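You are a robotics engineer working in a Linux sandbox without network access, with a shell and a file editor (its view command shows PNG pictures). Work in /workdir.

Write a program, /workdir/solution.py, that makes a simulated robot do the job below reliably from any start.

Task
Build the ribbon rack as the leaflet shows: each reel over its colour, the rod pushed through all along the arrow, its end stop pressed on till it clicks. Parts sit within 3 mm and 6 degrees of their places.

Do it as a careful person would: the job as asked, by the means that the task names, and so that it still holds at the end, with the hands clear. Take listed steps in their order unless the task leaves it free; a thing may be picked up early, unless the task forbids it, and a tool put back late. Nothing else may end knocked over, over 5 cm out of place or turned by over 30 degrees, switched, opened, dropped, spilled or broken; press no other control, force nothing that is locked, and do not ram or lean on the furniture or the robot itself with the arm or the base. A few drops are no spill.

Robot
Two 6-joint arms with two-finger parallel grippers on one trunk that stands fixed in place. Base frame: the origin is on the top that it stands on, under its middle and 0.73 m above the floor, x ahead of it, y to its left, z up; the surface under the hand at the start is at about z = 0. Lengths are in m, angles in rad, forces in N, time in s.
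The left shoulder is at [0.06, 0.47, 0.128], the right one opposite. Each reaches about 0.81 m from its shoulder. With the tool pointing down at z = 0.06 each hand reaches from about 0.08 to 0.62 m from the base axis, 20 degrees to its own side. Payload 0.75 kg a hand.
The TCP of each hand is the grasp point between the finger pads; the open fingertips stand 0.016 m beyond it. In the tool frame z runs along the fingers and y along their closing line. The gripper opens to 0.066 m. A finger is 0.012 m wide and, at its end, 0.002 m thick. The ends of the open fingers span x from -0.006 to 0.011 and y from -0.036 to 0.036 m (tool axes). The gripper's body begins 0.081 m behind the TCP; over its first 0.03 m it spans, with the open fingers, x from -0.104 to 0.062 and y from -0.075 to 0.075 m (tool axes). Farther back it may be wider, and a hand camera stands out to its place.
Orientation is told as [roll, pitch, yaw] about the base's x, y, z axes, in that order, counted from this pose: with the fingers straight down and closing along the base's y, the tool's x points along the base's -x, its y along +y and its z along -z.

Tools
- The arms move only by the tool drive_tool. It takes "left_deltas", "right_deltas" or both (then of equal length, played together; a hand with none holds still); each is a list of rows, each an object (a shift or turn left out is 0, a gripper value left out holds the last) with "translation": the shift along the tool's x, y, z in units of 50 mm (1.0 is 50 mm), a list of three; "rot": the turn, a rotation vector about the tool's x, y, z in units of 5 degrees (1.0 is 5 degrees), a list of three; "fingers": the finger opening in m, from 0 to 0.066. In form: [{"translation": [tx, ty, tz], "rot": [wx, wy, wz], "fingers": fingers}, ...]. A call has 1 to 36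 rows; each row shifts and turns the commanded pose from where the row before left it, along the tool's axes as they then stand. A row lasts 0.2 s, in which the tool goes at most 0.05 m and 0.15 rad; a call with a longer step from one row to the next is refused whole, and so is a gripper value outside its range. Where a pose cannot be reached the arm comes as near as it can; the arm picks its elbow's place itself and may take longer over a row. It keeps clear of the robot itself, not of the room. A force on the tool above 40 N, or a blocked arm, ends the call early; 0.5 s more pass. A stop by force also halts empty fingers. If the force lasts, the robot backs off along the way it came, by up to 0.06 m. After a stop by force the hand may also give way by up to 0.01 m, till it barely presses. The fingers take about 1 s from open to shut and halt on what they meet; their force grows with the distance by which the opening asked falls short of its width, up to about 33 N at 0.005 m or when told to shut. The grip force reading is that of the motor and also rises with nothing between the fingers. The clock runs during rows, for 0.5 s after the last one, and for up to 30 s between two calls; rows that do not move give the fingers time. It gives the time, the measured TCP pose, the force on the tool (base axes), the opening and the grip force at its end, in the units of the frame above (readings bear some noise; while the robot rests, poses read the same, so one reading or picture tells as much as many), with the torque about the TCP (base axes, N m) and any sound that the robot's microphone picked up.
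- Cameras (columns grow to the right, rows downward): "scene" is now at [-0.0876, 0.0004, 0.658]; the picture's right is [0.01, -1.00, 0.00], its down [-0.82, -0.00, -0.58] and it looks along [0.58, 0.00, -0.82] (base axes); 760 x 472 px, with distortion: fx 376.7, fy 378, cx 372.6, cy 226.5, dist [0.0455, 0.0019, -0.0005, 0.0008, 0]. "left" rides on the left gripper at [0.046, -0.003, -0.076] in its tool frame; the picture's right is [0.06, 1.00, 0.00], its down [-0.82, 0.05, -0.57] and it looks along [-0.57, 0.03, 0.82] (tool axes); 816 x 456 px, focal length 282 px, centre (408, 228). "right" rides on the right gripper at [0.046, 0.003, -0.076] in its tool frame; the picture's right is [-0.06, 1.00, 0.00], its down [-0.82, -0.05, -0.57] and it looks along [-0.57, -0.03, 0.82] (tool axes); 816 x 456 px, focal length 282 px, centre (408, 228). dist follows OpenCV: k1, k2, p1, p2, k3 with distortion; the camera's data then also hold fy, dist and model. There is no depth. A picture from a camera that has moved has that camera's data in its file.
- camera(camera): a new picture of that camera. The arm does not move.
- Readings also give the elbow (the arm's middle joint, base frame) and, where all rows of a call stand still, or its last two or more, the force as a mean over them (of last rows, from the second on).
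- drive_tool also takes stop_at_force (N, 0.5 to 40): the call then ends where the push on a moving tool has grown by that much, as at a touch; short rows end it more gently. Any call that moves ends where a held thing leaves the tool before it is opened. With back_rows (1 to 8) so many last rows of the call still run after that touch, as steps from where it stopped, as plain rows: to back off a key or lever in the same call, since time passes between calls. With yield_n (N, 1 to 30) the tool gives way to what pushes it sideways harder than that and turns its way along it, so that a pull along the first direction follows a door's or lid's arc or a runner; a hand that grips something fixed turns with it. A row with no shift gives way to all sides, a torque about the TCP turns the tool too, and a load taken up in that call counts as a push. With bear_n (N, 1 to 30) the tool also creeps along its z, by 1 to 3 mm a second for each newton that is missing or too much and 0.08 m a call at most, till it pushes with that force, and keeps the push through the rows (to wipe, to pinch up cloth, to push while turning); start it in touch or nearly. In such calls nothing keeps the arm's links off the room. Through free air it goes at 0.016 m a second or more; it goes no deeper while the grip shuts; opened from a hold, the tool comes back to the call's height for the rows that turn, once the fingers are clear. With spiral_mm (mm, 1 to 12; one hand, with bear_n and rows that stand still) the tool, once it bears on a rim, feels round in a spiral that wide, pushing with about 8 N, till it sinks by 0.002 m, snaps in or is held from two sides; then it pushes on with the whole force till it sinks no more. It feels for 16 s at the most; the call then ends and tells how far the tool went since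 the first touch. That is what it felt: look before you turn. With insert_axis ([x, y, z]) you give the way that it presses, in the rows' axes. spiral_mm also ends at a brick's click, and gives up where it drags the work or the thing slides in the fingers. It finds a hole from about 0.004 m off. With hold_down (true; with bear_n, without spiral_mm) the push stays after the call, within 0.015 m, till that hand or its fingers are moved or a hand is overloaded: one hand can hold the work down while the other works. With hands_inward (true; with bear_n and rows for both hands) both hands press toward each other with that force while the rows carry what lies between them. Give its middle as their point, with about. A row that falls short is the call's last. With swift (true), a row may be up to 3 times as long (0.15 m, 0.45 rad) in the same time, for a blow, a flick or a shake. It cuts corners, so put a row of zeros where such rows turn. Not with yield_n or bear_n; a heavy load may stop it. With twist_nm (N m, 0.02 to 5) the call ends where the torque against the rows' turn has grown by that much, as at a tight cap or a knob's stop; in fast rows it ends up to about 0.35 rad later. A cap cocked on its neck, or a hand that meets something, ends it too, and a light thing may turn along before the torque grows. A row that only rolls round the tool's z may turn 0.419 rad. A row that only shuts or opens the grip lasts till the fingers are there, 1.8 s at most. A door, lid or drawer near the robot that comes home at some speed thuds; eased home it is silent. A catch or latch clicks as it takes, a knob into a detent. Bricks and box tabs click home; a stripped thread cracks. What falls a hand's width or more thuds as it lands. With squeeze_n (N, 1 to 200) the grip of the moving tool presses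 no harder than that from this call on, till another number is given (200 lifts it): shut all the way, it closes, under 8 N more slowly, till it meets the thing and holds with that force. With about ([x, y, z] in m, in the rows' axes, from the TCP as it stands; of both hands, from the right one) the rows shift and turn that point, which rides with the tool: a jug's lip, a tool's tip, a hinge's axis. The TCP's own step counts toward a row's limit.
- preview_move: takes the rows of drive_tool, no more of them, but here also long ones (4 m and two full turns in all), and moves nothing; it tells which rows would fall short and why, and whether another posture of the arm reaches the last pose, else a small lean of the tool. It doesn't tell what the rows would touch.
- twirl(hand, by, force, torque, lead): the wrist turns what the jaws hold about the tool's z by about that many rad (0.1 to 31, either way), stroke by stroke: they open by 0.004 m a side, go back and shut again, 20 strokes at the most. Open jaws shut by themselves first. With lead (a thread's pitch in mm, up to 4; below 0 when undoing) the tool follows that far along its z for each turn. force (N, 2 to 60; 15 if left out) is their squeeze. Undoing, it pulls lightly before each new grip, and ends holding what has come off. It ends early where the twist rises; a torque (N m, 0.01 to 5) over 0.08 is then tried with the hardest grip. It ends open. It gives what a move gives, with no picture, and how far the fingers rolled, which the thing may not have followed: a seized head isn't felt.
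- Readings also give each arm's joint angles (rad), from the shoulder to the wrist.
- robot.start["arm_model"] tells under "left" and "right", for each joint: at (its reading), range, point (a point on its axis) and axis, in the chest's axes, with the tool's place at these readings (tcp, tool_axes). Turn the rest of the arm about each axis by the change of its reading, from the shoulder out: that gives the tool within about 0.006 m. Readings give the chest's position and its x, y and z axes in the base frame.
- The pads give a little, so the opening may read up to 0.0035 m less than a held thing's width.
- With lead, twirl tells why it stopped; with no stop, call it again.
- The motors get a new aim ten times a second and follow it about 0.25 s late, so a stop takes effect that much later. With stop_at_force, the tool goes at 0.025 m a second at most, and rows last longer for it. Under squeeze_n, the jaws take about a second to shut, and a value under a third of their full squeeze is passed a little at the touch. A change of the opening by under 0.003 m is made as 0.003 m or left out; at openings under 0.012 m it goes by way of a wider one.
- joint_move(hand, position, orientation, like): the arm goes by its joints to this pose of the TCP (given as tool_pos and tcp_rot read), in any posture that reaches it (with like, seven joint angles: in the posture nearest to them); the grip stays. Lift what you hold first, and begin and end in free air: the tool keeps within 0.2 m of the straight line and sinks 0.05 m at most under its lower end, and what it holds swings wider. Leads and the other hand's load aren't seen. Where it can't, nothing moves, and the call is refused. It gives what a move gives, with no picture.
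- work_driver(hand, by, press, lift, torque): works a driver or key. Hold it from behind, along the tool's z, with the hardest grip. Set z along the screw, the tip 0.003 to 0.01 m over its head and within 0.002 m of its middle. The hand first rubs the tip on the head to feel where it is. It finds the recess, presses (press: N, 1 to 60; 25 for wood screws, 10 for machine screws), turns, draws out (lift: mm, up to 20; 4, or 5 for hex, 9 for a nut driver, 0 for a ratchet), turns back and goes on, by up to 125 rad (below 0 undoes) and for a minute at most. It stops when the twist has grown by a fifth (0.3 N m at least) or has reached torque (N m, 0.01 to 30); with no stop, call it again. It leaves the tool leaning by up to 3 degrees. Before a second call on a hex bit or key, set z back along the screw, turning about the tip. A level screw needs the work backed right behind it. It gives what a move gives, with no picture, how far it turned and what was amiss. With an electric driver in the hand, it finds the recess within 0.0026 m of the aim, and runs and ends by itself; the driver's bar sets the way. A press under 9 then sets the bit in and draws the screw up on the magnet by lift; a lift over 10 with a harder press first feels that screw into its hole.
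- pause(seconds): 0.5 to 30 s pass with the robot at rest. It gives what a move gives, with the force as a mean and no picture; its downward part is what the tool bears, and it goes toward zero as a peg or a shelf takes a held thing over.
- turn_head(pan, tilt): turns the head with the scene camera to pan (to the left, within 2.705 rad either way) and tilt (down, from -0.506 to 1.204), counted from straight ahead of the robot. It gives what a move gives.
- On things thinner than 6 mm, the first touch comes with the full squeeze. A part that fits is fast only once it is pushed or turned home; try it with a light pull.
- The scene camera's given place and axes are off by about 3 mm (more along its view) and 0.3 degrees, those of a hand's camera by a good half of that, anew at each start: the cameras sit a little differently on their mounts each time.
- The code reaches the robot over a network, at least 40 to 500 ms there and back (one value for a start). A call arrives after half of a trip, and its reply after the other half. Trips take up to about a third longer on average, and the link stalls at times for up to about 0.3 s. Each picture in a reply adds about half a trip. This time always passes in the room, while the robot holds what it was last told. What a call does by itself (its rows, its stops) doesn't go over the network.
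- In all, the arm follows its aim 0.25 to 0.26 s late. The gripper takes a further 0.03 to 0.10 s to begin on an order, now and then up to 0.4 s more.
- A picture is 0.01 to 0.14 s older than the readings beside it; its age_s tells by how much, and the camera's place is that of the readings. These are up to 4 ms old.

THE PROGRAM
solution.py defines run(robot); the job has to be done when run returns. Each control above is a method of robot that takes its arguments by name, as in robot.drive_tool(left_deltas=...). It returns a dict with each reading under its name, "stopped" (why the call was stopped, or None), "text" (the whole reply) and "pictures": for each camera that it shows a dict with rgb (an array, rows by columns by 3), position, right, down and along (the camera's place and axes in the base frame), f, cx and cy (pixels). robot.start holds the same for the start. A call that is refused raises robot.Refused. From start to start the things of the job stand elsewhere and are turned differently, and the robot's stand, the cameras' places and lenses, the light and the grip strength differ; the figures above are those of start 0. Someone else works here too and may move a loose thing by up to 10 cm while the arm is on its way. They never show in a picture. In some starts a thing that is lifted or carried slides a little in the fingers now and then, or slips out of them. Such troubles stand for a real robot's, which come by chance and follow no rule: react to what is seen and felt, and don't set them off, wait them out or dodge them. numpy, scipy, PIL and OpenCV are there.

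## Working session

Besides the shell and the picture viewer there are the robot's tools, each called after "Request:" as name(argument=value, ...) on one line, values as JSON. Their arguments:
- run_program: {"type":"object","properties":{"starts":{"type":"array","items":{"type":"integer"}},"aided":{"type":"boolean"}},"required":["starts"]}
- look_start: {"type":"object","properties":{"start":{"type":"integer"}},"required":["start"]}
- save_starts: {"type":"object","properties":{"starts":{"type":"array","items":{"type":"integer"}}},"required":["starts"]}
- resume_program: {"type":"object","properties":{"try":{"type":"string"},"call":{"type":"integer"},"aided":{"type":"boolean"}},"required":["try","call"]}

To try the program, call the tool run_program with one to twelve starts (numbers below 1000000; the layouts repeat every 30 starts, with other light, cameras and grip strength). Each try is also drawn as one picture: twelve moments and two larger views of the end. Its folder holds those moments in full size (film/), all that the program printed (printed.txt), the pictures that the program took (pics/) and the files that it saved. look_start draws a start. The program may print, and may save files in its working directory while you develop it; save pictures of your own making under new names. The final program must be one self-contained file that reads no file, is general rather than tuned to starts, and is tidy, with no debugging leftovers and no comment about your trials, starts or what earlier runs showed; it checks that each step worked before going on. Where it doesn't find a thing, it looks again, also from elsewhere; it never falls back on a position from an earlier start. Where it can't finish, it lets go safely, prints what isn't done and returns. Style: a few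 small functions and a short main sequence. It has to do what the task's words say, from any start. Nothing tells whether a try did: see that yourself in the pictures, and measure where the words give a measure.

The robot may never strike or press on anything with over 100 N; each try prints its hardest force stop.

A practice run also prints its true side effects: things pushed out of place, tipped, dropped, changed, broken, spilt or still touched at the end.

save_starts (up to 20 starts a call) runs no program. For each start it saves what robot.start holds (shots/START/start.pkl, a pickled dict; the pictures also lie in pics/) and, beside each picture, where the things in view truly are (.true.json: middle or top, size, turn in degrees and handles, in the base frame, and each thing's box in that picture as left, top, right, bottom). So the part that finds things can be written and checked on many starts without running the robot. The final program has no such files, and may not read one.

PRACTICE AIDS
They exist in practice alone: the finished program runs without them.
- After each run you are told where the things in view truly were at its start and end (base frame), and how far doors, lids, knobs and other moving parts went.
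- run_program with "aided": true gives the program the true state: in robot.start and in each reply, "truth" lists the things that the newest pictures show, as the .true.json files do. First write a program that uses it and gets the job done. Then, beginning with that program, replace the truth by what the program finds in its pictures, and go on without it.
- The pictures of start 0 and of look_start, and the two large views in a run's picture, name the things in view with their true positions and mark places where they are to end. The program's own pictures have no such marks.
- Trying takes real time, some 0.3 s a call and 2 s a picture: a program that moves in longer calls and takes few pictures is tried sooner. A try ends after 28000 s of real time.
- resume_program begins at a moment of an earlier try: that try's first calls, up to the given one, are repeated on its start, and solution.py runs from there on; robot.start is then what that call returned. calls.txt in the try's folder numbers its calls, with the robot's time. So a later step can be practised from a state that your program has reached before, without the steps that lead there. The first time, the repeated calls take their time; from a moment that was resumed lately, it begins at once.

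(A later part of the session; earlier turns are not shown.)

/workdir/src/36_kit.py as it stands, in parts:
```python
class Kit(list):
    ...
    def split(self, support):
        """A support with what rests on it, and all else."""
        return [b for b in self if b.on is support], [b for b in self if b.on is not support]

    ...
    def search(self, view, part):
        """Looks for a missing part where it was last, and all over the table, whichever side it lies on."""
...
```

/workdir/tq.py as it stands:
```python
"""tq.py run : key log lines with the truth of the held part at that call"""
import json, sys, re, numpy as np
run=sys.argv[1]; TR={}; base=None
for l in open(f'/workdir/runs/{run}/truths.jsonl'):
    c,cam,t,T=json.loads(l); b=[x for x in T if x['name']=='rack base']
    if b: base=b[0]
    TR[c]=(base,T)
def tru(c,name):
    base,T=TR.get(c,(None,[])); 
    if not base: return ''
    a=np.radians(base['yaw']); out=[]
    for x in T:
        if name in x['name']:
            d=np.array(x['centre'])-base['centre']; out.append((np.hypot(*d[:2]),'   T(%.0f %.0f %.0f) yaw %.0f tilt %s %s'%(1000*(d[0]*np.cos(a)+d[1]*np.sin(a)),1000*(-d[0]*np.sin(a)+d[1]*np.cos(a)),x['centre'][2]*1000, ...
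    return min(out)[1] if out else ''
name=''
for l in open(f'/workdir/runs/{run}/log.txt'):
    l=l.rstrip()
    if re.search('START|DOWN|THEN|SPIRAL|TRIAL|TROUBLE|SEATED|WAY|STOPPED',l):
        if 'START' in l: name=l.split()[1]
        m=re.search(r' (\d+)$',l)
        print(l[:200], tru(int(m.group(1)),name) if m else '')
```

Request:
run_program(starts=[64,66,72,74], aided=true)

```text
start 64: the program ran to its end; ended at 2507 s after 1302 calls; force stops 2, the hardest at 46 N; side effects: none; picture: runs/054_start64/film.png
truly, at the start (base frame, m): rack base middle [0.398, -0.056, 0.021], turned -75.0 degrees; divider middle [0.241, 0.324, 0.037], turned -113.0 degrees; divider middle [0.224, 0.284, 0.037], turned -113.0 degrees; divider middle [0.206, 0.244, 0.037], turned -113.0 degrees; divider middle [0.189, 0.203, 0.037], turned -113.0 degrees; divider middle [0.171, 0.163, 0.037], turned -113.0 degrees; divider middle [0.154, 0.122, 0.037], turned -113.0 degrees; red ribbon reel middle [0.438, 0.229, 0.034], turned 1.0 degrees; yellow ribbon reel middle [0.435, 0.394, 0.034], turned 1.0 degrees; green ribbon reel middle [0.438, 0.174, 0.034], turned 1.0 degrees; blue ribbon reel middle [0.437, 0.284, 0.034], turned 1.0 degrees; purple ribbon reel middle [0.436, 0.339, 0.034], turned 1.0 degrees; reel rod middle [0.231, -0.362, 0.025], turned -15.0 degrees; guide bar middle [0.505, -0.412, 0.005], turned -98.0 degrees; brass inch scale middle [0.223, -0.114, 0.019], turned -66.0 degrees; black end stop middle [0.28, -0.373, 0.016], turned 165.0 degrees
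truly, at the end (base frame, m): rack base middle [0.397, -0.058, 0.021], turned -74.0 degrees; divider middle [0.387, 0.043, 0.041], turned -74.0 degrees; divider middle [0.398, 0.005, 0.041], turned 106.0 degrees; divider middle [0.409, -0.033, 0.041], turned -74.0 degrees; divider middle [0.42, -0.072, 0.041], turned -74.0 degrees; divider middle [0.431, -0.11, 0.041], turned -74.0 degrees; divider middle [0.442, -0.149, 0.041], turned -74.0 degrees; red ribbon reel middle [0.393, 0.022, 0.053], turned 16.0 degrees; yellow ribbon reel middle [0.404, -0.015, 0.053], turned -164.0 degrees; green ribbon reel middle [0.415, -0.052, 0.053], turned -164.0 degrees; blue ribbon reel middle [0.426, -0.09, 0.053], turned 16.0 degrees; purple ribbon reel middle [0.437, -0.128, 0.053], turned -164.0 degrees; reel rod middle [0.416, -0.056, 0.056], turned -164.0 degrees; guide bar middle [0.369, -0.065, 0.031], turned -74.0 degrees; brass inch scale middle [0.249, -0.094, 0.002], turned -65.0 degrees; black end stop middle [0.382, 0.061, 0.056], turned -164.0 degrees
divider 4: the divider does not go in
blue reel: the blue reel does not sit right
blue reel: the blue reel is not where it was
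scale: the right arm was stopped: stopped in row 4 (right hand): the held thing left the tool; the commanded pose is now the measured one
scale: the right arm was stopped: stopped in row 12 (right hand): the force on the tool passed its limit at 46 N (the readings are from after the stop); the commanded pose is now the measured one
scale: the right arm was stopped: stopped in row 1 (right hand): the arm was blocked (hand on something outside); the commanded pose is now the measured one
scale: the right arm was stopped: stopped in row 12 (right hand): the force on the tool passed its limit at 40 N (the readings are from after the stop); the commanded pose is now the measured one
scale: the right arm was stopped: stopped in row 1 (right hand): the arm was blocked (hand on something outside); the commanded pose is now the measured one
Not done: scale (gave up after 5 attempts).

start 66: the program ran to its end; ended at 2409 s after 1277 calls; force stops 0; side effects: none; picture: runs/054_start66/film.png
truly, at the start (base frame, m): rack base middle [0.344, -0.059, 0.021], turned -97.0 degrees; divider middle [0.212, 0.34, 0.037], turned -120.0 degrees; divider middle [0.19, 0.302, 0.037], turned -120.0 degrees; divider middle [0.168, 0.264, 0.037], turned -120.0 degrees; divider middle [0.146, 0.226, 0.037], turned -120.0 degrees; divider middle [0.124, 0.188, 0.037], turned -120.0 degrees; divider middle [0.102, 0.15, 0.037], turned -120.0 degrees; red ribbon reel middle [0.342, 0.229, 0.034], turned -4.0 degrees; yellow ribbon reel middle [0.353, 0.394, 0.034], turned -4.0 degrees; green ribbon reel middle [0.338, 0.174, 0.034], turned -4.0 degrees; blue ribbon reel middle [0.346, 0.284, 0.034], turned -4.0 degrees; purple ribbon reel middle [0.349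, 0.339, 0.034], turned -4.0 degrees; reel rod middle [0.216, -0.407, 0.025], turned 2.0 degrees; guide bar middle [0.522, -0.377, 0.005], turned -160.0 degrees; brass inch scale middle [0.199, -0.089, 0.019], turned -114.0 degrees; black end stop middle [0.267, -0.403, 0.016], turned -178.0 degrees
truly, at the end (base frame, m): rack base middle [0.343, -0.06, 0.021], turned -97.0 degrees; divider middle [0.372, 0.037, 0.041], turned 83.0 degrees; divider middle [0.368, -0.002, 0.041], turned 83.0 degrees; divider middle [0.364, -0.042, 0.041], turned -97.0 degrees; divider middle [0.359, -0.082, 0.041], turned 83.0 degrees; divider middle [0.354, -0.122, 0.041], turned 83.0 degrees; divider middle [0.35, -0.161, 0.041], turned 83.0 degrees; red ribbon reel middle [0.342, 0.229, 0.034], turned 32.0 degrees; yellow ribbon reel middle [0.25, 0.019, 0.03], turned 93.0 degrees; green ribbon reel middle [0.361, -0.064, 0.051], turned 174.0 degrees; blue ribbon reel middle [0.356, -0.103, 0.051], turned 173.0 degrees; purple ribbon reel middle [0.352, -0.143, 0.051], turned 173.0 degrees; reel rod middle [0.216, -0.407, 0.025], turned 2.0 degrees; guide bar middle [0.522, -0.377, 0.005], turned -160.0 degrees; brass inch scale middle [0.198, -0.088, 0.019], turned -114.0 degrees; black end stop middle [0.267, -0.403, 0.016], turned -178.0 degrees
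divider 1: the divider does not go in
divider 1: the divider does not go in
divider 2: the divider does not go in
divider 3: the divider does not go in
divider 4: the divider does not go in
divider 5: the divider does not go in
divider 5: the divider does not go in
yellow reel: the yellow reel does not go in
yellow reel: the yellow reel does not go in
yellow reel: the yellow reel does not go in
yellow reel: the yellow reel does not sit right
yellow reel: the yellow reel is not where it was
Not done: yellow reel, red reel, threading the rod, pushing the rod home, end stop, guide bar, scale (gave up after 5 attempts).

start 72: the program ran to its end; ended at 1971 s after 874 calls; force stops 0; side effects: none; picture: runs/054_start72/film.png
truly, at the start (base frame, m): rack base middle [0.38, -0.042, 0.021], turned 101.0 degrees; divider middle [0.16, 0.346, 0.037], turned -72.0 degrees; divider middle [0.174, 0.304, 0.037], turned -72.0 degrees; divider middle [0.188, 0.262, 0.037], turned -72.0 degrees; divider middle [0.201, 0.22, 0.037], turned -72.0 degrees; divider middle [0.215, 0.179, 0.037], turned -72.0 degrees; divider middle [0.229, 0.137, 0.037], turned -72.0 degrees; red ribbon reel middle [0.428, 0.253, 0.034], turned 13.0 degrees; yellow ribbon reel middle [0.39, 0.414, 0.034], turned 13.0 degrees; green ribbon reel middle [0.44, 0.199, 0.034], turned 13.0 degrees; blue ribbon reel middle [0.415, 0.306, 0.034], turned 13.0 degrees; purple ribbon reel middle [0.403, 0.36, 0.034], turned 13.0 degrees; reel rod middle [0.188, -0.351, 0.025], turned -2.0 degrees; guide bar middle [0.384, -0.376, 0.005], turned 99.0 degrees; brass inch scale middle [0.222, -0.102, 0.019], turned -93.0 degrees; black end stop middle [0.24, -0.352, 0.016],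 turned 178.0 degrees
truly, at the end (base frame, m): rack base middle [0.389, -0.077, 0.021], turned 102.0 degrees; divider middle [0.351, 0.017, 0.041], turned 102.0 degrees; divider middle [0.359, -0.022, 0.041], turned 102.0 degrees; divider middle [0.367, -0.061, 0.041], turned -78.0 degrees; divider middle [0.376, -0.1, 0.041], turned -78.0 degrees; divider middle [0.384, -0.139, 0.041], turned -78.0 degrees; divider middle [0.392, -0.178, 0.041], turned 102.0 degrees; red ribbon reel middle [0.387, -0.157, 0.051], turned -168.0 degrees; yellow ribbon reel middle [0.379, -0.118, 0.051], turned -168.0 degrees; green ribbon reel middle [0.371, -0.081, 0.051], turned -168.0 degrees; blue ribbon reel middle [0.364, -0.044, 0.051], turned -167.0 degrees; purple ribbon reel middle [0.355, -0.005, 0.051], turned 9.0 degrees; reel rod middle [0.378, 0.045, 0.03], turned 38.0 degrees; guide bar middle [0.384, -0.376, 0.005], turned 99.0 degrees; brass inch scale middle [0.222, -0.102, 0.019], turned -93.0 degrees; black end stop middle [0.24, -0.352, 0.016], turned 178.0 degrees
pushing the rod home: the rod is not where it was
pushing the rod home: the rod is not where it was
pushing the rod home: the rod is not where it was
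pushing the rod home: the rod is not where it was
pushing the rod home: the left arm finds no way to reach the rod and its place
Not done: pushing the rod home, end stop, guide bar, scale (gave up after 5 attempts).

start 74: the program ran to its end; ended at 2134 s after 989 calls; force stops 0; side effects: none; picture: runs/054_start74/film.png
truly, at the start (base frame, m): rack base middle [0.277, -0.065, 0.021], turned 105.0 degrees; divider middle [0.092, 0.309, 0.037], turned -93.0 degrees; divider middle [0.089, 0.265, 0.037], turned -93.0 degrees; divider middle [0.087, 0.221, 0.037], turned -93.0 degrees; divider middle [0.085, 0.177, 0.037], turned -93.0 degrees; divider middle [0.082, 0.133, 0.037], turned -93.0 degrees; divider middle [0.08, 0.089, 0.037], turned -93.0 degrees; red ribbon reel middle [0.324, 0.235, 0.034], turned -9.0 degrees; yellow ribbon reel middle [0.349, 0.398, 0.034], turned -9.0 degrees; green ribbon reel middle [0.316, 0.181, 0.034], turned -9.0 degrees; blue ribbon reel middle [0.332, 0.29, 0.034], turned -9.0 degrees; purple ribbon reel middle [0.341, 0.344, 0.034], turned -9.0 degrees; reel rod middle [0.187, -0.406, 0.025], turned 8.0 degrees; guide bar middle [0.371, -0.366, 0.005], turned -80.0 degrees; brass inch scale middle [0.106, -0.058, 0.019], turned -108.0 degrees; black end stop middle [0.238, -0.397, 0.016], turned -172.0 degrees
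truly, at the end (base frame, m): rack base middle [0.28, -0.074, 0.021], turned 105.0 degrees; divider middle [0.236, 0.017, 0.041], turned -75.0 degrees; divider middle [0.247, -0.021, 0.041], turned 105.0 degrees; divider middle [0.257, -0.059, 0.041], turned 105.0 degrees; divider middle [0.268, -0.098, 0.041], turned 105.0 degrees; divider middle [0.279, -0.137, 0.041], turned 105.0 degrees; divider middle [0.289, -0.175, 0.041], turned 105.0 degrees; red ribbon reel middle [0.284, -0.155, 0.053], turned 15.0 degrees; yellow ribbon reel middle [0.273, -0.116, 0.053], turned 15.0 degrees; green ribbon reel middle [0.262, -0.077, 0.053], turned 15.0 degrees; blue ribbon reel middle [0.253, -0.039, 0.053], turned -165.0 degrees; purple ribbon reel middle [0.243, -0.002, 0.053], turned -165.0 degrees; reel rod middle [0.263, -0.077, 0.056], turned 15.0 degrees; guide bar middle [0.307, -0.067, 0.031], turned -75.0 degrees; brass inch scale middle [0.326, -0.062, 0.025], turned 105.0 degrees; black end stop middle [0.295, -0.194, 0.056], turned 15.0 degrees
divider 6: the divider does not go in
```

```bash
cd /workdir; python3 tq.py 054_start66 | grep -v TRIAL | sed -n 1,75p | cut -c1-170
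```

```text
 WAY left 16.00 0.00 0.00 12 [-74.0, 25.0, 102.0, -15.0, 69.0, 143.0] [-62.0, 51.0, 56.0, 19.0, 63.0, -63.0] 
 START divider 0 [-0.1 -0.0 0.4 0.0 0.0 0.1] 32    T(-59 17 64) yaw 1 tilt 1 [0.033, 0.095]
  DOWN 7 [0.9 0.9 10.5 0.4 -0.2 0.1] [ 0.  -0.9  7. ] 33    T(-59 18 52) yaw 1 tilt 1 [0.021, 0.083]
 START divider 1 [-0.6 -0.7 -0.9 -0.1 0.1 0.2] 40    T(-60 17 62) yaw 1 tilt 1 [0.031, 0.093]
  DOWN 7 [0.1 0.7 7.6 0.1 0.1 -0.1] [ 1.3 -0.7  3.3] 41    T(-60 18 48) yaw 0 tilt 1 [0.017, 0.079]
  DOWN 0.50 [0.1 0.6 1.1 0.0 0.1 -0.1] [ 0.9 -0.5  3.7] 42    T(-60 18 42) yaw 0 tilt 1 [0.011, 0.073]
  THEN [0.2 1.1 6.5 -0.1 0.2 -0.2] 43    T(-60 18 42) yaw 0 tilt 1 [0.011, 0.073]
 START divider 2 [0.0 0.6 0.7 0.2 -0.1 -0.0] 52    T(-60 18 56) yaw 1 tilt 1 [0.025, 0.087]
  DOWN 7 [0.6 0.7 18.0 0.6 -0.1 -0.4] [-4.3  2.6 17.3] 53    T(-59 18 51) yaw 1 tilt 0 [0.021, 0.082]
 START divider 3 [-0.2 -0.6 0.2 -0.2 -0.1 -0.1] 64    T(-59 17 51) yaw 1 tilt 1 [0.02, 0.082]
  DOWN 7 [-0.1 -0.1 12.1 0.1 0.1 -0.1] [-1.7  0.8 13.4] 65    T(-59 17 41) yaw 0 tilt 0 [0.01, 0.071]
 START divider 4 [0.2 0.3 2.2 0.1 -0.3 0.0] 72    T(-60 18 51) yaw 1 tilt 0 [0.021, 0.082]
  DOWN 7 [1.1 0.9 22.8 0.7 -0.2 -0.3] [-5.6  8.7 24. ] 73    T(-59 18 51) yaw 1 tilt 1 [0.021, 0.082]
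TROUBLE divider 1 the divider does not go in 
 WAY right 16.00 0.00 0.00 12 [68.0, 45.0, 64.0, -21.0, 67.0, 82.0] [55.0, 27.0, 97.0, -24.0, 49.0, 76.0] 
 START divider 0 [0.3 0.1 -0.6 0.2 0.1 -0.2] 112    T(101 17 64) yaw 0 tilt 0 [0.034, 0.095]
  DOWN 7 [-0.4 0.5 8.8 0.1 -0.1 0.1] [1.3 1.6 5.8] 113    T(101 18 51) yaw 0 tilt 1 [0.021, 0.082]
  DOWN 0.50 [-0.9 0.8 2.1 0.2 0.1 0.2] [2.  2.3 3.2] 114    T(101 18 45) yaw 0 tilt 0 [0.014, 0.075]
  THEN [-0.1 1.2 6.5 -0.0 -0.1 -0.1] 115    T(101 18 45) yaw 0 tilt 0 [0.014, 0.075]
 START divider 1 [0.0 -0.3 0.2 0.0 -0.1 -0.1] 124    T(100 17 64) yaw 0 tilt 0 [0.034, 0.095]
  DOWN 7 [-0.2 0.5 8.8 0.3 0.1 -0.1] [1.2 1.2 7.7] 125    T(101 18 51) yaw 0 tilt 0 [0.021, 0.082]
  DOWN 0.50 [-0.3 0.6 1.8 0.1 -0.1 0.1] [1.3 1.4 4.3] 126    T(101 18 44) yaw 0 tilt 1 [0.014, 0.075]
  THEN [-0.0 1.2 6.0 0.1 -0.2 -0.2] 127    T(101 18 44) yaw 0 tilt 1 [0.014, 0.075]
 START divider 2 [0.1 -0.1 -1.1 -0.1 -0.1 0.0] 134    T(101 18 62) yaw 0 tilt 1 [0.031, 0.093]
  DOWN 7 [-0.6 0.4 8.4 0.1 0.1 -0.1] [2.2 2.3 4.5] 135    T(100 19 50) yaw 0 tilt 1 [0.019, 0.081]
  DOWN 0.50 [-0.7 0.4 1.8 0.0 0.1 -0.1] [1.2 1.8 3.9] 136    T(100 19 43) yaw 0 tilt 1 [0.012, 0.074]
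  THEN [-0.1 0.9 5.3 0.1 -0.1 -0.3] 137    T(100 19 43) yaw 0 tilt 1 [0.012, 0.074]
 START divider 3 [-0.5 -0.1 1.0 0.0 0.3 -0.2] 146    T(100 18 64) yaw 0 tilt 1 [0.034, 0.095]
  DOWN 7 [-0.6 0.8 8.3 0.2 0.2 -0.3] [1.3 1.7 3.7] 147    T(100 19 50) yaw 0 tilt 1 [0.019, 0.081]
  DOWN 0.50 [-0.8 0.6 1.9 0.3 0.2 -0.2] [1.1 1.7 4.2] 148    T(100 19 43) yaw 0 tilt 1 [0.012, 0.074]
  THEN [-0.1 1.2 5.0 0.3 0.0 -0.5] 149    T(100 19 43) yaw 0 tilt 1 [0.012, 0.074]
 START divider 4 [-0.1 -0.4 0.7 0.1 0.2 0.1] 156    T(100 17 65) yaw 0 tilt 0 [0.034, 0.095]
  DOWN 7 [0.2 0.6 8.1 -0.1 -0.1 0.1] [0.9 2.1 4.9] 157    T(101 18 50) yaw 0 tilt 0 [0.02, 0.081]
  DOWN 0.50 [-0.1 0.7 1.5 -0.0 -0.1 0.1] [2.6 1.6 4.3] 158    T(101 18 44) yaw 0 tilt 0 [0.013, 0.074]
  THEN [0.1 1.1 5.8 -0.1 -0.1 -0.1] 159    T(101 18 44) yaw 0 tilt 0 [0.013, 0.074]
TROUBLE divider 1 the divider does not go in 
 WAY right 16.00 0.00 0.00 12 [63.0, 25.0, 97.0, -24.0, 53.0, 83.0] [55.0, 27.0, 97.0, -24.0, 49.0, 76.0] 
 START divider 0 [0.7 0.3 -0.4 0.0 -0.1 -0.2] 199    T(101 18 63) yaw 0 tilt 1 [0.032, 0.094]
  DOWN 7 [-0.3 0.2 7.8 0.2 -0.0 -0.0] [2.2 2.3 3.4] 200    T(101 18 49) yaw 0 tilt 1 [0.018, 0.08]
  DOWN 0.50 [-0.5 0.2 1.7 0.2 -0.0 -0.1] [-0.1  2.9  4.2] 201    T(101 18 43) yaw 0 tilt 1 [0.012, 0.074]
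  THEN [-0.1 0.7 0.4 0.0 -0.2 -0.3] 202    T(101 18 43) yaw 0 tilt 1 [0.012, 0.074]
 SEATED divider True [-0.3 0.1 -0.1 -0.3 0.3 -0.1] 206    T(100 19 41) yaw 0 tilt 0 [0.01, 0.071]
 WAY left 16.00 0.00 0.00 12 [-69.0, 20.0, 108.0, -13.0, 68.0, 148.0] [-62.0, 51.0, 56.0, 19.0, 63.0, -63.0] 
 START divider 0 [0.0 0.2 -0.0 -0.1 -0.2 0.2] 232    T(-60 18 63) yaw 1 tilt 1 [0.032, 0.093]
  DOWN 7 [0.5 0.8 10.7 0.2 -0.3 -0.1] [-0.1 -0.4  6.4] 233    T(-60 19 51) yaw 1 tilt 1 [0.021, 0.082]
 START divider 1 [0.2 0.1 0.1 -0.2 0.1 -0.2] 240    T(-60 18 63) yaw 0 tilt 1 [0.032, 0.093]
  DOWN 7 [0.4 0.8 10.7 0.1 -0.0 -0.1] [ 0.  -0.9  7.8] 241    T(-60 19 51) yaw 0 tilt 1 [0.021, 0.082]
 START divider 2 [0.1 0.5 0.6 0.2 -0.3 -0.0] 250    T(-60 18 61) yaw 1 tilt 1 [0.03, 0.091]
  DOWN 7 [-0.2 0.3 8.5 0.1 0.4 -0.1] [-0.2  0.4  4.1] 251    T(-60 18 46) yaw 0 tilt 0 [0.016, 0.077]
  DOWN 0.50 [-0.2 0.1 2.6 0.2 0.2 0.1] [-0.6  0.9  7.5] 252    T(-60 18 41) yaw 1 tilt 0 [0.01, 0.071]
  THEN [0.1 0.7 6.7 0.3 0.2 0.0] 253    T(-60 18 41) yaw 1 tilt 0 [0.01, 0.071]
 START divider 3 [-0.0 0.8 1.1 0.1 -0.2 0.1] 260    T(-60 19 63) yaw 1 tilt 0 [0.033, 0.094]
  DOWN 7 [0.6 0.9 11.1 0.4 -0.1 -0.3] [-0.5 -1.7  9.3] 261    T(-59 19 51) yaw 0 tilt 0 [0.021, 0.082]
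 START divider 4 [0.6 0.2 0.9 0.1 -0.1 0.2] 268    T(-59 18 64) yaw 1 tilt 0 [0.033, 0.094]
  DOWN 7 [0.2 0.4 10.2 0.2 0.0 -0.0] [-0.2  0.   6.9] 269    T(-60 18 51) yaw 0 tilt 0 [0.021, 0.082]
TROUBLE divider 2 the divider does not go in 
 WAY right 16.00 0.00 0.00 12 [68.0, 45.0, 65.0, -21.0, 66.0, 82.0] [57.0, 32.0, 88.0, -23.0, 53.0, 76.0] 
 START divider 0 [-0.1 0.4 0.3 -0.2 0.1 0.3] 310    T(60 18 64) yaw 0 tilt 0 [0.033, 0.094]
  DOWN 7 [-0.3 0.7 7.5 -0.1 -0.2 -0.1] [0.5 3.1 3.8] 311    T(60 18 49) yaw 0 tilt 0 [0.018, 0.079]
  DOWN 0.50 [-0.4 0.6 0.6 -0.1 -0.2 -0.0] [0.3 2.7 3.5] 312    T(60 19 42) yaw 0 tilt 0 [0.011, 0.072]
  THEN [0.0 1.1 2.2 -0.2 -0.3 -0.3] 313    T(60 19 42) yaw 0 tilt 0 [0.011, 0.072]
 SEATED divider True [-0.0 0.1 -0.0 -0.3 0.3 -0.5] 317    T(60 18 41) yaw 0 tilt 0 [0.01, 0.071]
 WAY left 16.00 0.00 0.00 12 [-62.0, 16.0, 114.0, -11.0, 68.0, 154.0] [-63.0, 51.0, 56.0, 19.0, 63.0, -63.0] 
 START divider 0 [0.3 -0.2 0.3 0.0 -0.1 0.0] 346    T(-60 18 63) yaw 1 tilt 1 [0.032, 0.094]
  DOWN 7 [0.7 0.6 11.1 0.2 -0.2 0.1] [ 0.3 -1.   5.9] 347    T(-59 19 52) yaw 1 tilt 1 [0.021, 0.083]
 START divider 1 [0.3 0.1 -0.8 -0.2 0.0 -0.1] 354    T(-60 18 62) yaw 0 tilt 1 [0.031, 0.093]
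  DOWN 7 [0.0 0.2 7.9 0.3 0.1 0.1] [ 1.1 -0.1  3.3] 355    T(-60 18 49) yaw 1 tilt 0 [0.018, 0.079]
  DOWN 0.50 [-0.2 0.0 0.8 0.3 0.2 0.1] [1.2 0.8 2.6] 356    T(-60 18 41) yaw 1 tilt 0 [0.011, 0.072]
  THEN [-0.2 0.8 -0.1 0.3 0.2 0.1] 357    T(-60 18 41) yaw 1 tilt 0 [0.011, 0.072]
 SEATED divider True [-0.1 -0.0 0.2 -0.0 -0.1 -0.1] 361    T(-60 18 41) yaw 1 tilt 0 [0.01, 0.071]
 WAY right 15.00 1.00 0.00 12 [66.0, 52.0, 58.0, -32.0, 65.0, 85.0] [63.0, 38.0, 82.0, -35.0, 54.0, 89.0] 
 START divider 0 [0.2 0.3 -0.3 0.2 0.1 0.1] 385    T(20 18 63) yaw 0 tilt 0 [0.032, 0.093]
  DOWN 7 [-0.1 0.6 8.3 0.2 0.1 -0.1] [0.5 1.3 4.3] 386    T(20 18 49) yaw 0 tilt 0 [0.018, 0.08]
  DOWN 0.50 [-0.2 0.6 1.3 0.2 0.1 -0.1] [0.8 2.8 4. ] 387    T(20 18 42) yaw 0 tilt 0 [0.012, 0.073]
  THEN [0.4 0.9 8.4 0.5 -0.1 -0.3] 388    T(20 18 42) yaw 0 tilt 0 [0.012, 0.073]
```

```bash
cd /workdir; grep -nE "measure|\[d0" runs/054_start66/log.txt | sed -n 1,40p | cut -c1-140; cat mont.py | head -30
```

```text
15:  [d000_scene call 5]
21:  measure left divider 0.78 119 [-0.1 -0.0 0.1 -0.1 -0.0 0.2]
22:  [d001_pick call 14]
29:  measure left divider 0.90 84 [-0.0 0.0 -0.4 0.2 0.2 0.0]
31:  measure left divider 0.82 84 [0.0 -0.1 -0.0 0.1 0.0 0.0]
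32:  [d002_above call 26]
47:  measure left divider 0.75 85 [0.0 -0.1 0.4 -0.2 -0.0 0.0]
48:  [d003_above call 36]
59:  measure left divider 0.74 59 [0.0 -0.0 5.2 -0.1 0.1 0.0]
60:  [d004_in call 43]
65:  measure left divider 0.70 77 [-0.0 -0.0 2.1 -0.0 -0.1 0.0]
66:  [d005_above call 46]
81:  measure left divider 0.70 76 [0.2 0.0 0.5 -0.0 0.3 0.0]
82:  [d006_above call 56]
100:  measure left divider 0.70 75 [-0.1 0.0 0.9 0.1 -0.1 -0.0]
101:  [d007_above call 68]
120:  [d008_scene call 89]
125:  measure right divider 0.87 128 [4.9 3.2 -0.1 0.1 0.2 0.2]
126:  [d009_pick call 97]
133:  measure right divider 0.85 80 [-0.0 -0.1 -0.6 -0.2 0.4 -0.0]
135:  measure right divider 0.86 80 [0.0 0.1 -0.5 0.3 0.1 -0.0]
136:  [d010_above call 108]
147:  measure right divider 0.83 58 [-0.0 -0.0 3.9 -0.2 -0.1 -0.0]
148:  [d011_in call 115]
153:  measure right divider 0.88 80 [0.0 0.1 -3.8 0.1 0.0 -0.0]
154:  [d012_above call 118]
168:  measure right divider 0.76 58 [0.0 -0.0 4.0 -0.1 -0.0 -0.0]
169:  [d013_in call 127]
174:  measure right divider 0.86 80 [0.0 -0.1 -3.2 -0.4 -0.0 -0.0]
175:  [d014_above call 130]
186:  measure right divider 0.79 57 [-0.0 0.1 3.6 0.0 -0.0 0.0]
187:  [d015_in call 137]
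192:  measure right divider 0.86 81 [0.0 -0.1 -3.5 -0.2 0.0 -0.0]
193:  [d016_above call 140]
207:  measure right divider 0.79 58 [-0.0 0.1 2.9 0.0 -0.0 -0.0]
208:  [d017_in call 149]
213:  measure right divider 0.88 80 [0.0 0.2 -3.8 0.5 -0.1 -0.0]
214:  [d018_above call 152]
225:  measure right divider 0.75 57 [-0.0 -0.1 4.1 -0.1 0.0 -0.0]
226:  [d019_in call 159]
import sys, cv2, pickle, numpy as np
def load(f):
    if f.endswith('.pkl'):
        d = pickle.load(open(f,'rb')); a = d['pic']['rgb'][..., ::-1]; cam = d.get('cam')
    else:
        a = cv2.imread(f); cam = 'scene' if 'scene' in f else 'h'
    return a
def mont(files, cols=2, scale=1.0, out='v/a.png', crop=None, rot=False):
    ims = []
    for f in files:
        a = load(f) if isinstance(f, str) else f
        if crop: a = a[crop[1]:crop[3], crop[0]:crop[2]]
        if rot: a = cv2.rotate(a, cv2.ROTATE_180)
        a = cv2.resize(a, None, fx=scale, fy=scale, interpolation=cv2.INTER_CUBIC if scale > 1 else cv2.INTER_AREA)
        if isinstance(f, str): cv2.putText(a, f.split('/')[-1][:-4], (3, 14), 0, 0.5, (0, 255, 255), 1)
        ims.append(a)
    H = max(a.shape[0] for a in ims); W = max(a.shape[1] for a in ims)
    R = -(-len(ims)//cols)
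    m = np.zeros((R*H, cols*W, 3), np.uint8)
    for i, a in enumerate(ims):
        m[i//cols*H:i//cols*H+a.shape[0], i%cols*W:i%cols*W+a.shape[1]] = a
    cv2.imwrite(out, m)
if __name__ == '__main__':
    import argparse
    p = argparse.ArgumentParser(); p.add_argument('files', nargs='+'); p.add_argument('-c', type=int, default=2); p.add_argument('-s', type=float, default=1); p.add_argument('-o', default='v/a.png'); p.add_argument('-k', type=int, nargs=4); p.add_argument('-r', action='store_true')
    a = p.parse_args(); mont(a.files, a.c, a.s, a.o, a.k, a.r)
```

```bash
cd /workdir; R=runs/054_start66; python3 mont.py $R/d002_above.jpg $R/d004_in.jpg $R/d006_above.jpg $R/d010_above.jpg $R/d011_in.jpg $R/d012_above.jpg -c 3 -s 2.4 -k 300 110 520 400
```

```text
(no output)
```

View /workdir/v/a.png

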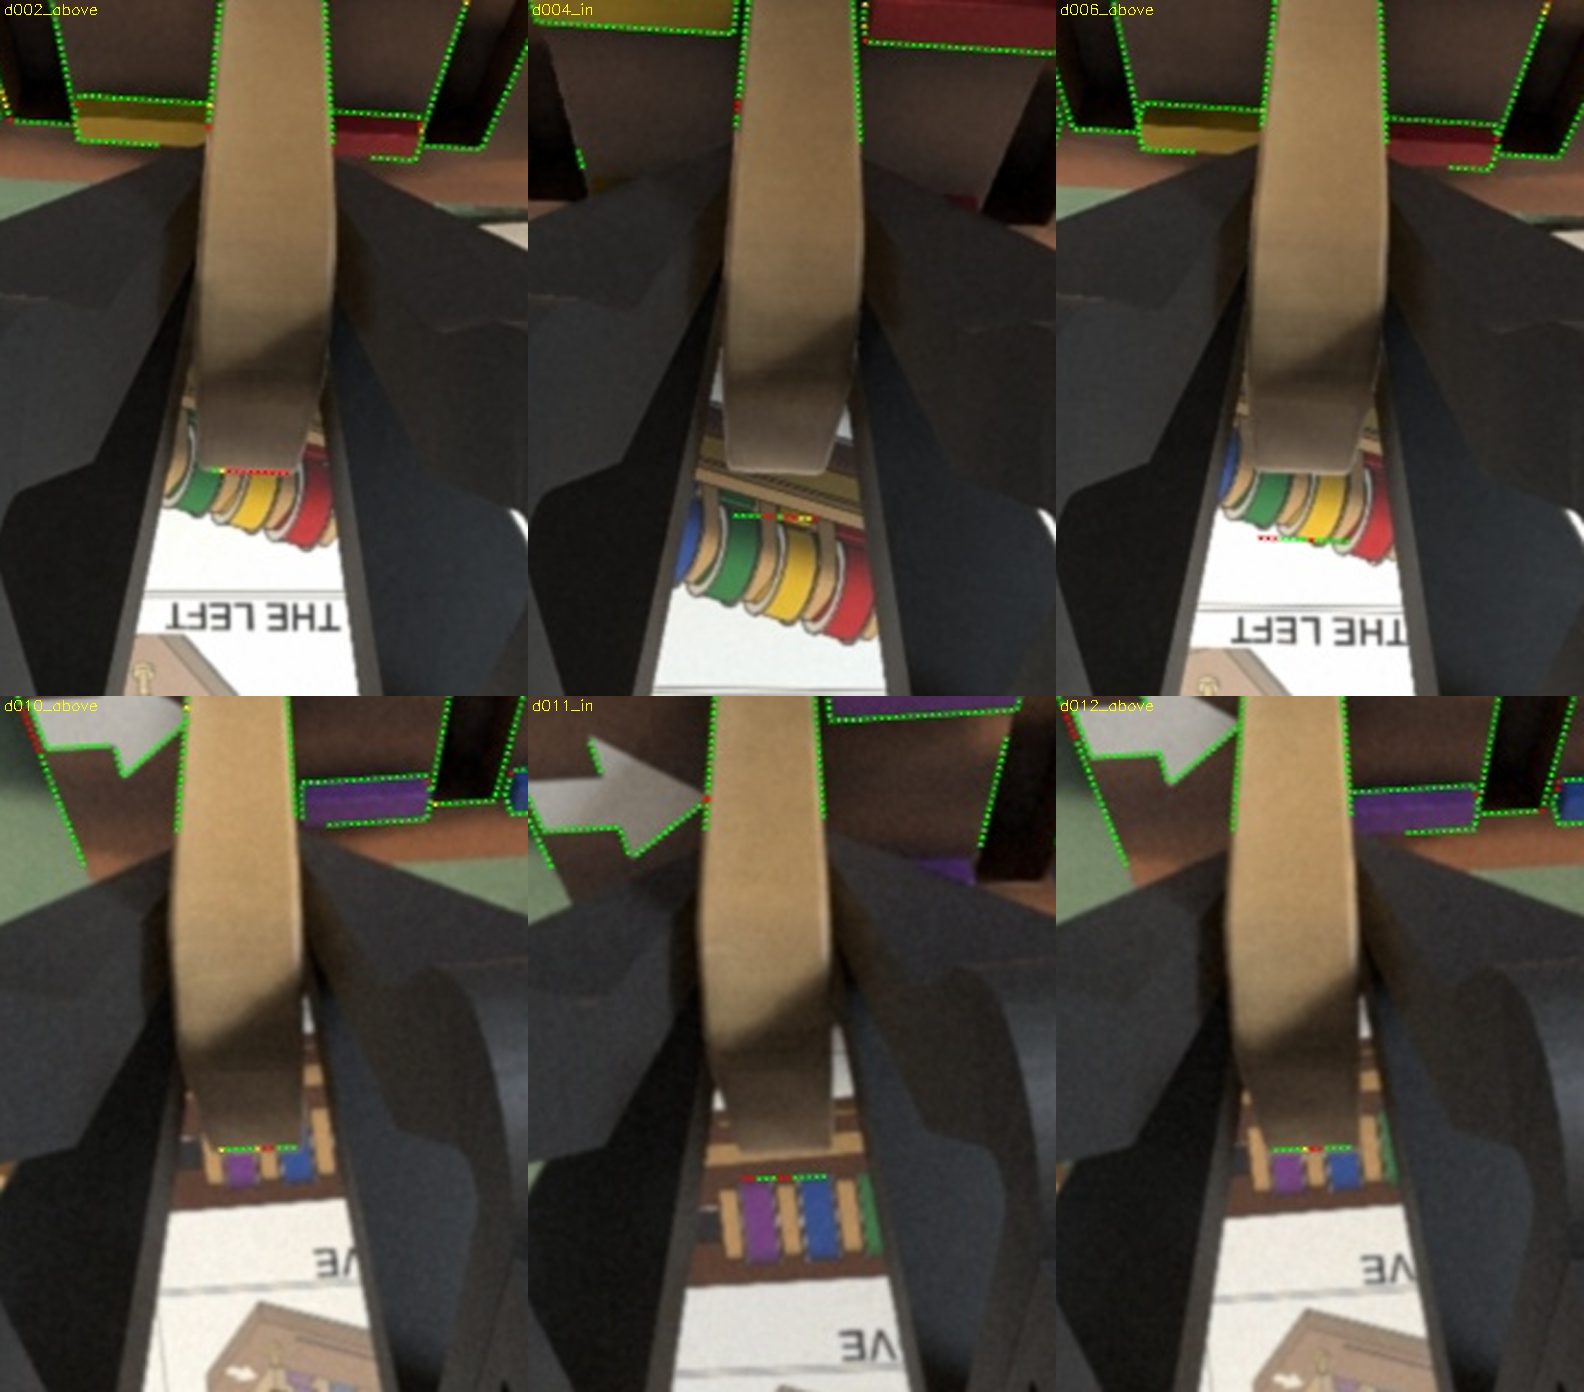

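```bash
cd /workdir; cat > tq.py <<'EOF'
"""tq.py run : key log lines with the truth of the held part at that call"""
import json, sys, re, numpy as np
run=sys.argv[1]; TR={}; base=None
for l in open(f'/workdir/runs/{run}/truths.jsonl'):
    c,cam,t,T=json.loads(l); b=[x for x in T if x['name']=='rack base']
    if b: base=b[0]
    TR[c]=(base,T)
def tru(c,name):
    base,T=TR.get(c,(None,[])); 
    if not base: return ''
    a=np.radians(base['yaw']); out=[]
    for x in T:
        if name in x['name']:
            d=np.array(x['centre'])-base['centre']; out.append((np.hypot(*d[:2])-(x['centre'][2]>.0425)*x['centre'][2]*10,'   T(%.0f %.0f %.0f) yaw %.0f tilt %s'%(1000*(d[0]*np.cos(a)+d[1]*np.sin(a)),1000*(-d[0]*np.sin(a)+d[1]*np.cos(a)),x['centre'][2]*1000,(x['yaw']-base['yaw']+90)%180-90,x.get('tilt'))))
    return min(out)[1] if out else ''
name=''
for l in open(f'/workdir/runs/{run}/log.txt'):
    l=l.rstrip()
    if l.startswith('SAVED'):
        w=l.split()[1]; name={'threading':'rod','pushing':'rod','end':'stop'}.get(w,w)
        if len(sys.argv)>2 and name in sys.argv[2:]: print(l)
    if len(sys.argv)>2 and name not in sys.argv[2:]: continue
    if re.search('START|DOWN|THEN|SPIRAL|TRIAL|TROUBLE|SEATED|WAY|STOPPED|ENTRY|PUSH',l):
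        m=re.search(r' (\d+)$',l)
        print(l[:200], tru(int(m.group(1)),name) if m else '')
EOF
python3 tq.py 054_start64 guide scale | cut -c1-150;  python3 tq.py 054_start74 guide scale | cut -c1-150
```

```text
SAVED guide bar after call 1139 time 2093.90
 WAY right 14.75 1.25 11.83 14 [3.0, 36.0, 85.0, 6.0, 57.0, 98.0] [50.0, 43.0, 68.0, 5.0, 66.0, 123.0] 
  DOWN -7 [-1.9 2.6 -0.4 0.9 -0.4 -0.1] [ 0.5  0.9 10.9] 1160    T(1 -44 27) yaw -1 tilt 1
  THEN resting [-1.1 3.5 -0.0 0.9 0.0 -0.2] 1161    T(1 -44 27) yaw -1 tilt 1
 START guide bar 0 [-0.5 -0.0 -0.2 0.1 -0.2 -0.1] 1172    T(1 -27 55) yaw -1 tilt 1
  DOWN 9 [-0.5 0.2 10.9 0.0 0.1 -0.2] [0.7 1.9 5.2] 1173    T(1 -26 42) yaw -1 tilt 3
  DOWN 1 [-0.5 0.3 9.9 0.1 0.2 -0.1] [-1.6 -1.4 17.9] 1174    T(-0 -27 41) yaw -1 tilt 3
   STOPPED 1175 stopped in row 3 (right hand): it sank and bears again, or is held from two sides; the commanded pose is now the measured one 
  SPIRAL [-3.3 -3.1 -9.6] stopped in row 3 (right hand): it sank and bears again, or is held from two sides; the commanded pose is now the measured on
  DOWN -1 [0.3 -3.4 2.1 -0.2 0.2 0.1] [-12.9 -15.9   3.5] 1176    T(-1 -29 33) yaw 0 tilt 2
  THEN [-1.2 -2.0 -1.0 0.1 -1.0 0.0] 1177    T(-1 -29 33) yaw 0 tilt 2
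 TRIAL guide bar True 
 START guide bar 1 [-0.1 0.6 1.8 0.4 0.2 -0.1] 1188    T(-0 -26 57) yaw 0 tilt 1
  DOWN 9 [-0.3 -0.4 10.2 -0.3 0.1 -0.1] [0.9 0.9 6.1] 1189    T(-0 -27 41) yaw -1 tilt 4
  DOWN 1 [-0.2 -0.2 8.3 -0.3 0.2 -0.1] [-1.4 -1.4 16.6] 1190    T(-0 -27 40) yaw -1 tilt 4
   STOPPED 1191 stopped in row 3 (right hand): it sank and bears again, or is held from two sides; the commanded pose is now the measured one 
  SPIRAL [-1.9 -0.2 -2.2] stopped in row 3 (right hand): it sank and bears again, or is held from two sides; the commanded pose is now the measured on
  DOWN -1 [-0.4 -2.2 5.9 -0.0 0.2 0.6] [-10.8 -11.2  11.8] 1192    T(-1 -29 37) yaw 0 tilt 3
  THEN [-1.2 -1.4 5.8 0.2 1.2 0.1] 1193    T(-1 -29 37) yaw 0 tilt 3
 TRIAL guide bar False 
 START guide bar 2 [-0.1 0.1 -0.5 -0.1 -0.2 0.1] 1200    T(1 -27 55) yaw 0 tilt 2
  DOWN 9 [-0.3 -0.9 10.4 -0.2 -0.1 0.2] [0.5 1.9 4.5] 1201    T(1 -27 41) yaw 0 tilt 2
  DOWN 1 [-1.0 -1.6 8.2 -0.2 0.1 0.3] [-2.2 -1.3 14.7] 1202    T(-1 -28 39) yaw 0 tilt 2
   STOPPED 1203 stopped in row 3 (right hand): it sank and bears again, or is held from two sides; the commanded pose is now the measured one 
  SPIRAL [-0.3  0.3 -3.8] stopped in row 3 (right hand): it sank and bears again, or is held from two sides; the commanded pose is now the measured on
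  DOWN -1 [-1.2 -1.7 4.3 -0.2 -0.2 -0.1] [ 0.1  0.6 13.9] 1204    T(-1 -29 35) yaw 0 tilt 2
  THEN [-2.0 -1.4 3.9 -0.5 0.2 0.3] 1205    T(-1 -29 35) yaw 0 tilt 2
 TRIAL guide bar True 
 SEATED guide bar True [0.0 0.2 -2.2 0.0 0.0 0.0] 1210    T(-1 -29 31) yaw 0 tilt 0
SAVED scale after call 1210 time 2243.60
 WAY right 16.00 0.00 2.74 3 [64.0, 26.0, 99.0, 5.0, 52.0, -53.0] [53.0, 43.0, 70.0, 4.0, 65.0, -54.0] 
   STOPPED 1228 stopped in row 4 (right hand): the held thing left the tool; the commanded pose is now the measured one 
TROUBLE scale the right arm was stopped: stopped in row 4 (right hand): the held thing left the tool; the commanded pose is now the measured one 
SAVED scale trouble1 after call 1228 time 2275.50
 WAY right 16.00 0.00 256.65 3 [93.0, 56.0, 115.0, -106.0, 88.0, -98.0] [55.0, 46.0, 64.0, -4.0, 74.0, 131.0] 
   STOPPED 1245 stopped in row 12 (right hand): the force on the tool passed its limit at 46 N (the readings are from after the stop); the commanded p
TROUBLE scale the right arm was stopped: stopped in row 12 (right hand): the force on the tool passed its limit at 46 N (the readings are from after t
SAVED scale trouble2 after call 1245 time 2330.40
 WAY right -3.24 2.50 256.65 3 [41.0, 78.0, 52.0, 63.0, 119.0, -47.0] [63.0, 64.0, 37.0, -24.0, 105.0, 136.0] 
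   STOPPED 1262 stopped in row 1 (right hand): the arm was blocked (hand on something outside); the commanded pose is now the measured one 
TROUBLE scale the right arm was stopped: stopped in row 1 (right hand): the arm was blocked (hand on something outside); the commanded pose is now the
SAVED scale trouble3 after call 1262 time 2381.20
 WAY right 16.00 0.00 256.65 3 [93.0, 56.0, 115.0, -106.0, 87.0, -98.0] [56.0, 46.0, 64.0, -4.0, 74.0, 131.0] 
   STOPPED 1278 stopped in row 12 (right hand): the force on the tool passed its limit at 40 N (the readings are from after the stop); the commanded p
TROUBLE scale the right arm was stopped: stopped in row 12 (right hand): the force on the tool passed its limit at 40 N (the readings are from after t
SAVED scale trouble4 after call 1278 time 2435.80
 WAY right -3.10 2.50 256.65 3 [41.0, 77.0, 53.0, 63.0, 118.0, -47.0] [63.0, 64.0, 37.0, -24.0, 105.0, 136.0] 
   STOPPED 1295 stopped in row 1 (right hand): the arm was blocked (hand on something outside); the commanded pose is now the measured one 
TROUBLE scale the right arm was stopped: stopped in row 1 (right hand): the arm was blocked (hand on something outside); the commanded pose is now the
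SAVED guide bar after call 853 time 1815.70
 WAY right 15.09 0.00 13.89 14 [18.0, 20.0, 111.0, 7.0, 48.0, -86.0] [58.0, 41.0, 72.0, 4.0, 64.0, -49.0] 
  DOWN -7 [-1.4 -1.6 -1.4 -0.2 -0.2 -0.1] [ 1.4  1.3 15.1] 871    T(4 -48 27) yaw 0 tilt 2
  THEN resting [1.7 -0.3 -0.0 -0.3 -0.0 0.1] 872    T(4 -48 27) yaw 0 tilt 2
 START guide bar 0 [-0.6 0.1 -0.6 0.1 0.0 -0.0] 881    T(3 -27 54) yaw 0 tilt 1
  DOWN 9 [0.7 -1.1 17.1 -0.6 -0.6 0.0] [ 0.  -1.2 17.9] 882    T(4 -27 47) yaw 0 tilt 2
   STOPPED 883 stopped in row 3 (right hand): it sank and bears again, or is held from two sides; the commanded pose is now the measured one 
  SPIRAL [ 2.1 -4.5 -6.4] stopped in row 3 (right hand): it sank and bears again, or is held from two sides; the commanded pose is now the measured on
  DOWN 1 [-3.1 -1.8 11.7 -0.6 -0.3 -0.1] [ -7.5 -18.7   9.3] 884    T(1 -28 42) yaw 0 tilt 2
  SPIRAL [-0.1  0.  -4.6] None 
 TRIAL guide bar False 
 START guide bar 1 [0.2 0.4 0.3 -0.1 0.1 0.0] 896    T(3 -26 56) yaw 0 tilt 1
  DOWN 9 [0.2 -0.2 16.2 -0.4 -0.2 0.1] [ 1.2  0.6 15.8] 897    T(3 -27 47) yaw 0 tilt 2
   STOPPED 898 stopped in row 3 (right hand): it sank and bears again, or is held from two sides; the commanded pose is now the measured one 
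  SPIRAL [ 1.2 -3.9 -5.1] stopped in row 3 (right hand): it sank and bears again, or is held from two sides; the commanded pose is now the measured on
  DOWN 1 [-2.7 -2.3 10.1 -0.6 -0.3 0.2] [ -8.7 -18.    5.6] 899    T(0 -29 42) yaw 0 tilt 3
   STOPPED 900 stopped in row 3 (right hand): it sank and bears again, or is held from two sides; the commanded pose is now the measured one 
  SPIRAL [ 0.   0.2 -5.8] stopped in row 3 (right hand): it sank and bears again, or is held from two sides; the commanded pose is now the measured on
  DOWN -1 [-2.5 -2.2 4.4 -0.4 -0.2 0.2] [ -6.5 -12.4   3.9] 901    T(1 -28 36) yaw 0 tilt 2
  THEN [-0.8 -0.7 5.2 -0.6 -0.3 0.3] 902    T(1 -28 36) yaw 0 tilt 2
 TRIAL guide bar False 
 START guide bar 2 [0.7 0.0 2.0 -0.1 -0.2 -0.0] 911    T(3 -27 58) yaw 0 tilt 1
  DOWN 9 [0.7 -1.1 16.2 -0.2 -0.4 0.1] [ 0.8  0.4 15.6] 912    T(3 -28 47) yaw 0 tilt 1
   STOPPED 913 stopped in row 3 (right hand): it sank and bears again, or is held from two sides; the commanded pose is now the measured one 
  SPIRAL [ 1.8 -4.2 -9.4] stopped in row 3 (right hand): it sank and bears again, or is held from two sides; the commanded pose is now the measured on
  DOWN 1 [-3.0 -1.9 4.9 -0.2 0.2 0.6] [ -5.7 -15.3   9.5] 914    T(-0 -29 36) yaw 0 tilt 1
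   STOPPED 915 stopped in row 3 (right hand): it sank and bears again, or is held from two sides; the commanded pose is now the measured one 
  SPIRAL [ 0.1 -0.4 -2.5] stopped in row 3 (right hand): it sank and bears again, or is held from two sides; the commanded pose is now the measured on
  DOWN -1 [-3.0 -2.1 0.9 -0.2 -0.2 0.5] [ -5.7 -12.7   6.8] 916    T(-0 -29 32) yaw 0 tilt 1
  THEN [-1.7 -0.5 1.8 -0.4 0.3 0.2] 917    T(-0 -29 32) yaw 0 tilt 1
 TRIAL guide bar True 
 SEATED guide bar True [-0.0 0.3 -2.3 0.0 0.1 0.0] 922    T(-0 -29 31) yaw 0 tilt 0
SAVED scale after call 922 time 1989.50
 WAY right 1.01 8.33 2.74 3 [85.0, 21.0, 105.0, -2.0, 49.0, 15.0] [62.0, 54.0, 50.0, -3.0, 80.0, 138.0] 
  DOWN -7 [-1.5 1.4 -0.6 0.3 0.6 0.2] [-1.6 -2.2  7.8] 943    T(1 -45 37) yaw 1 tilt 2
  THEN resting [-0.6 2.0 -0.0 0.2 -0.0 0.2] 944    T(1 -45 37) yaw 1 tilt 2
 START scale 0 [0.8 -0.5 -1.8 0.0 -0.2 -0.0] 951    T(-1 -49 44) yaw 0 tilt 2
  DOWN 6.50 [0.2 0.9 11.8 0.2 -0.2 -0.1] [0.1 0.7 9.3] 952    T(1 -50 37) yaw 0 tilt 2
   STOPPED 953 stopped in row 3 (right hand): it sank and bears again, or is held from two sides; the commanded pose is now the measured one 
  SPIRAL [ 0.6 -8.6 -9.4] stopped in row 3 (right hand): it sank and bears again, or is held from two sides; the commanded pose is now the measured on
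  DOWN 0 [-0.6 -0.6 2.5 0.3 0.4 -0.3] [ -7.1 -13.8  -3. ] 954    T(1 -49 31) yaw 0 tilt 3
 TRIAL scale True 
 START scale 1 [-0.2 0.2 1.5 0.1 0.1 0.1] 965    T(0 -49 50) yaw 0 tilt 3
  DOWN 6.50 [1.0 0.0 7.3 0.1 0.1 0.2] [2.  2.2 2. ] 966    T(-1 -49 34) yaw 1 tilt 3
  DOWN 0 [0.7 -0.1 2.1 -0.1 0.1 0.1] [-4.2 -7.1  2.3] 967    T(-1 -49 29) yaw 0 tilt 3
 TRIAL scale True 
 START scale 2 [0.0 -0.3 -1.2 -0.2 -0.1 0.1] 974    T(0 -49 47) yaw 1 tilt 3
  DOWN 6.50 [-0.9 0.3 7.9 -0.2 0.0 0.0] [0.4 1.5 3. ] 975    T(0 -49 35) yaw 0 tilt 3
  DOWN 0 [0.1 -0.4 1.9 -0.2 0.0 0.0] [-0.2  1.6  1.4] 976    T(-1 -49 29) yaw 0 tilt 3
 TRIAL scale True 
 SEATED scale True [-0.0 -0.0 -0.8 0.0 -0.4 0.0] 981    T(-0 -48 25) yaw 0 tilt 0
```

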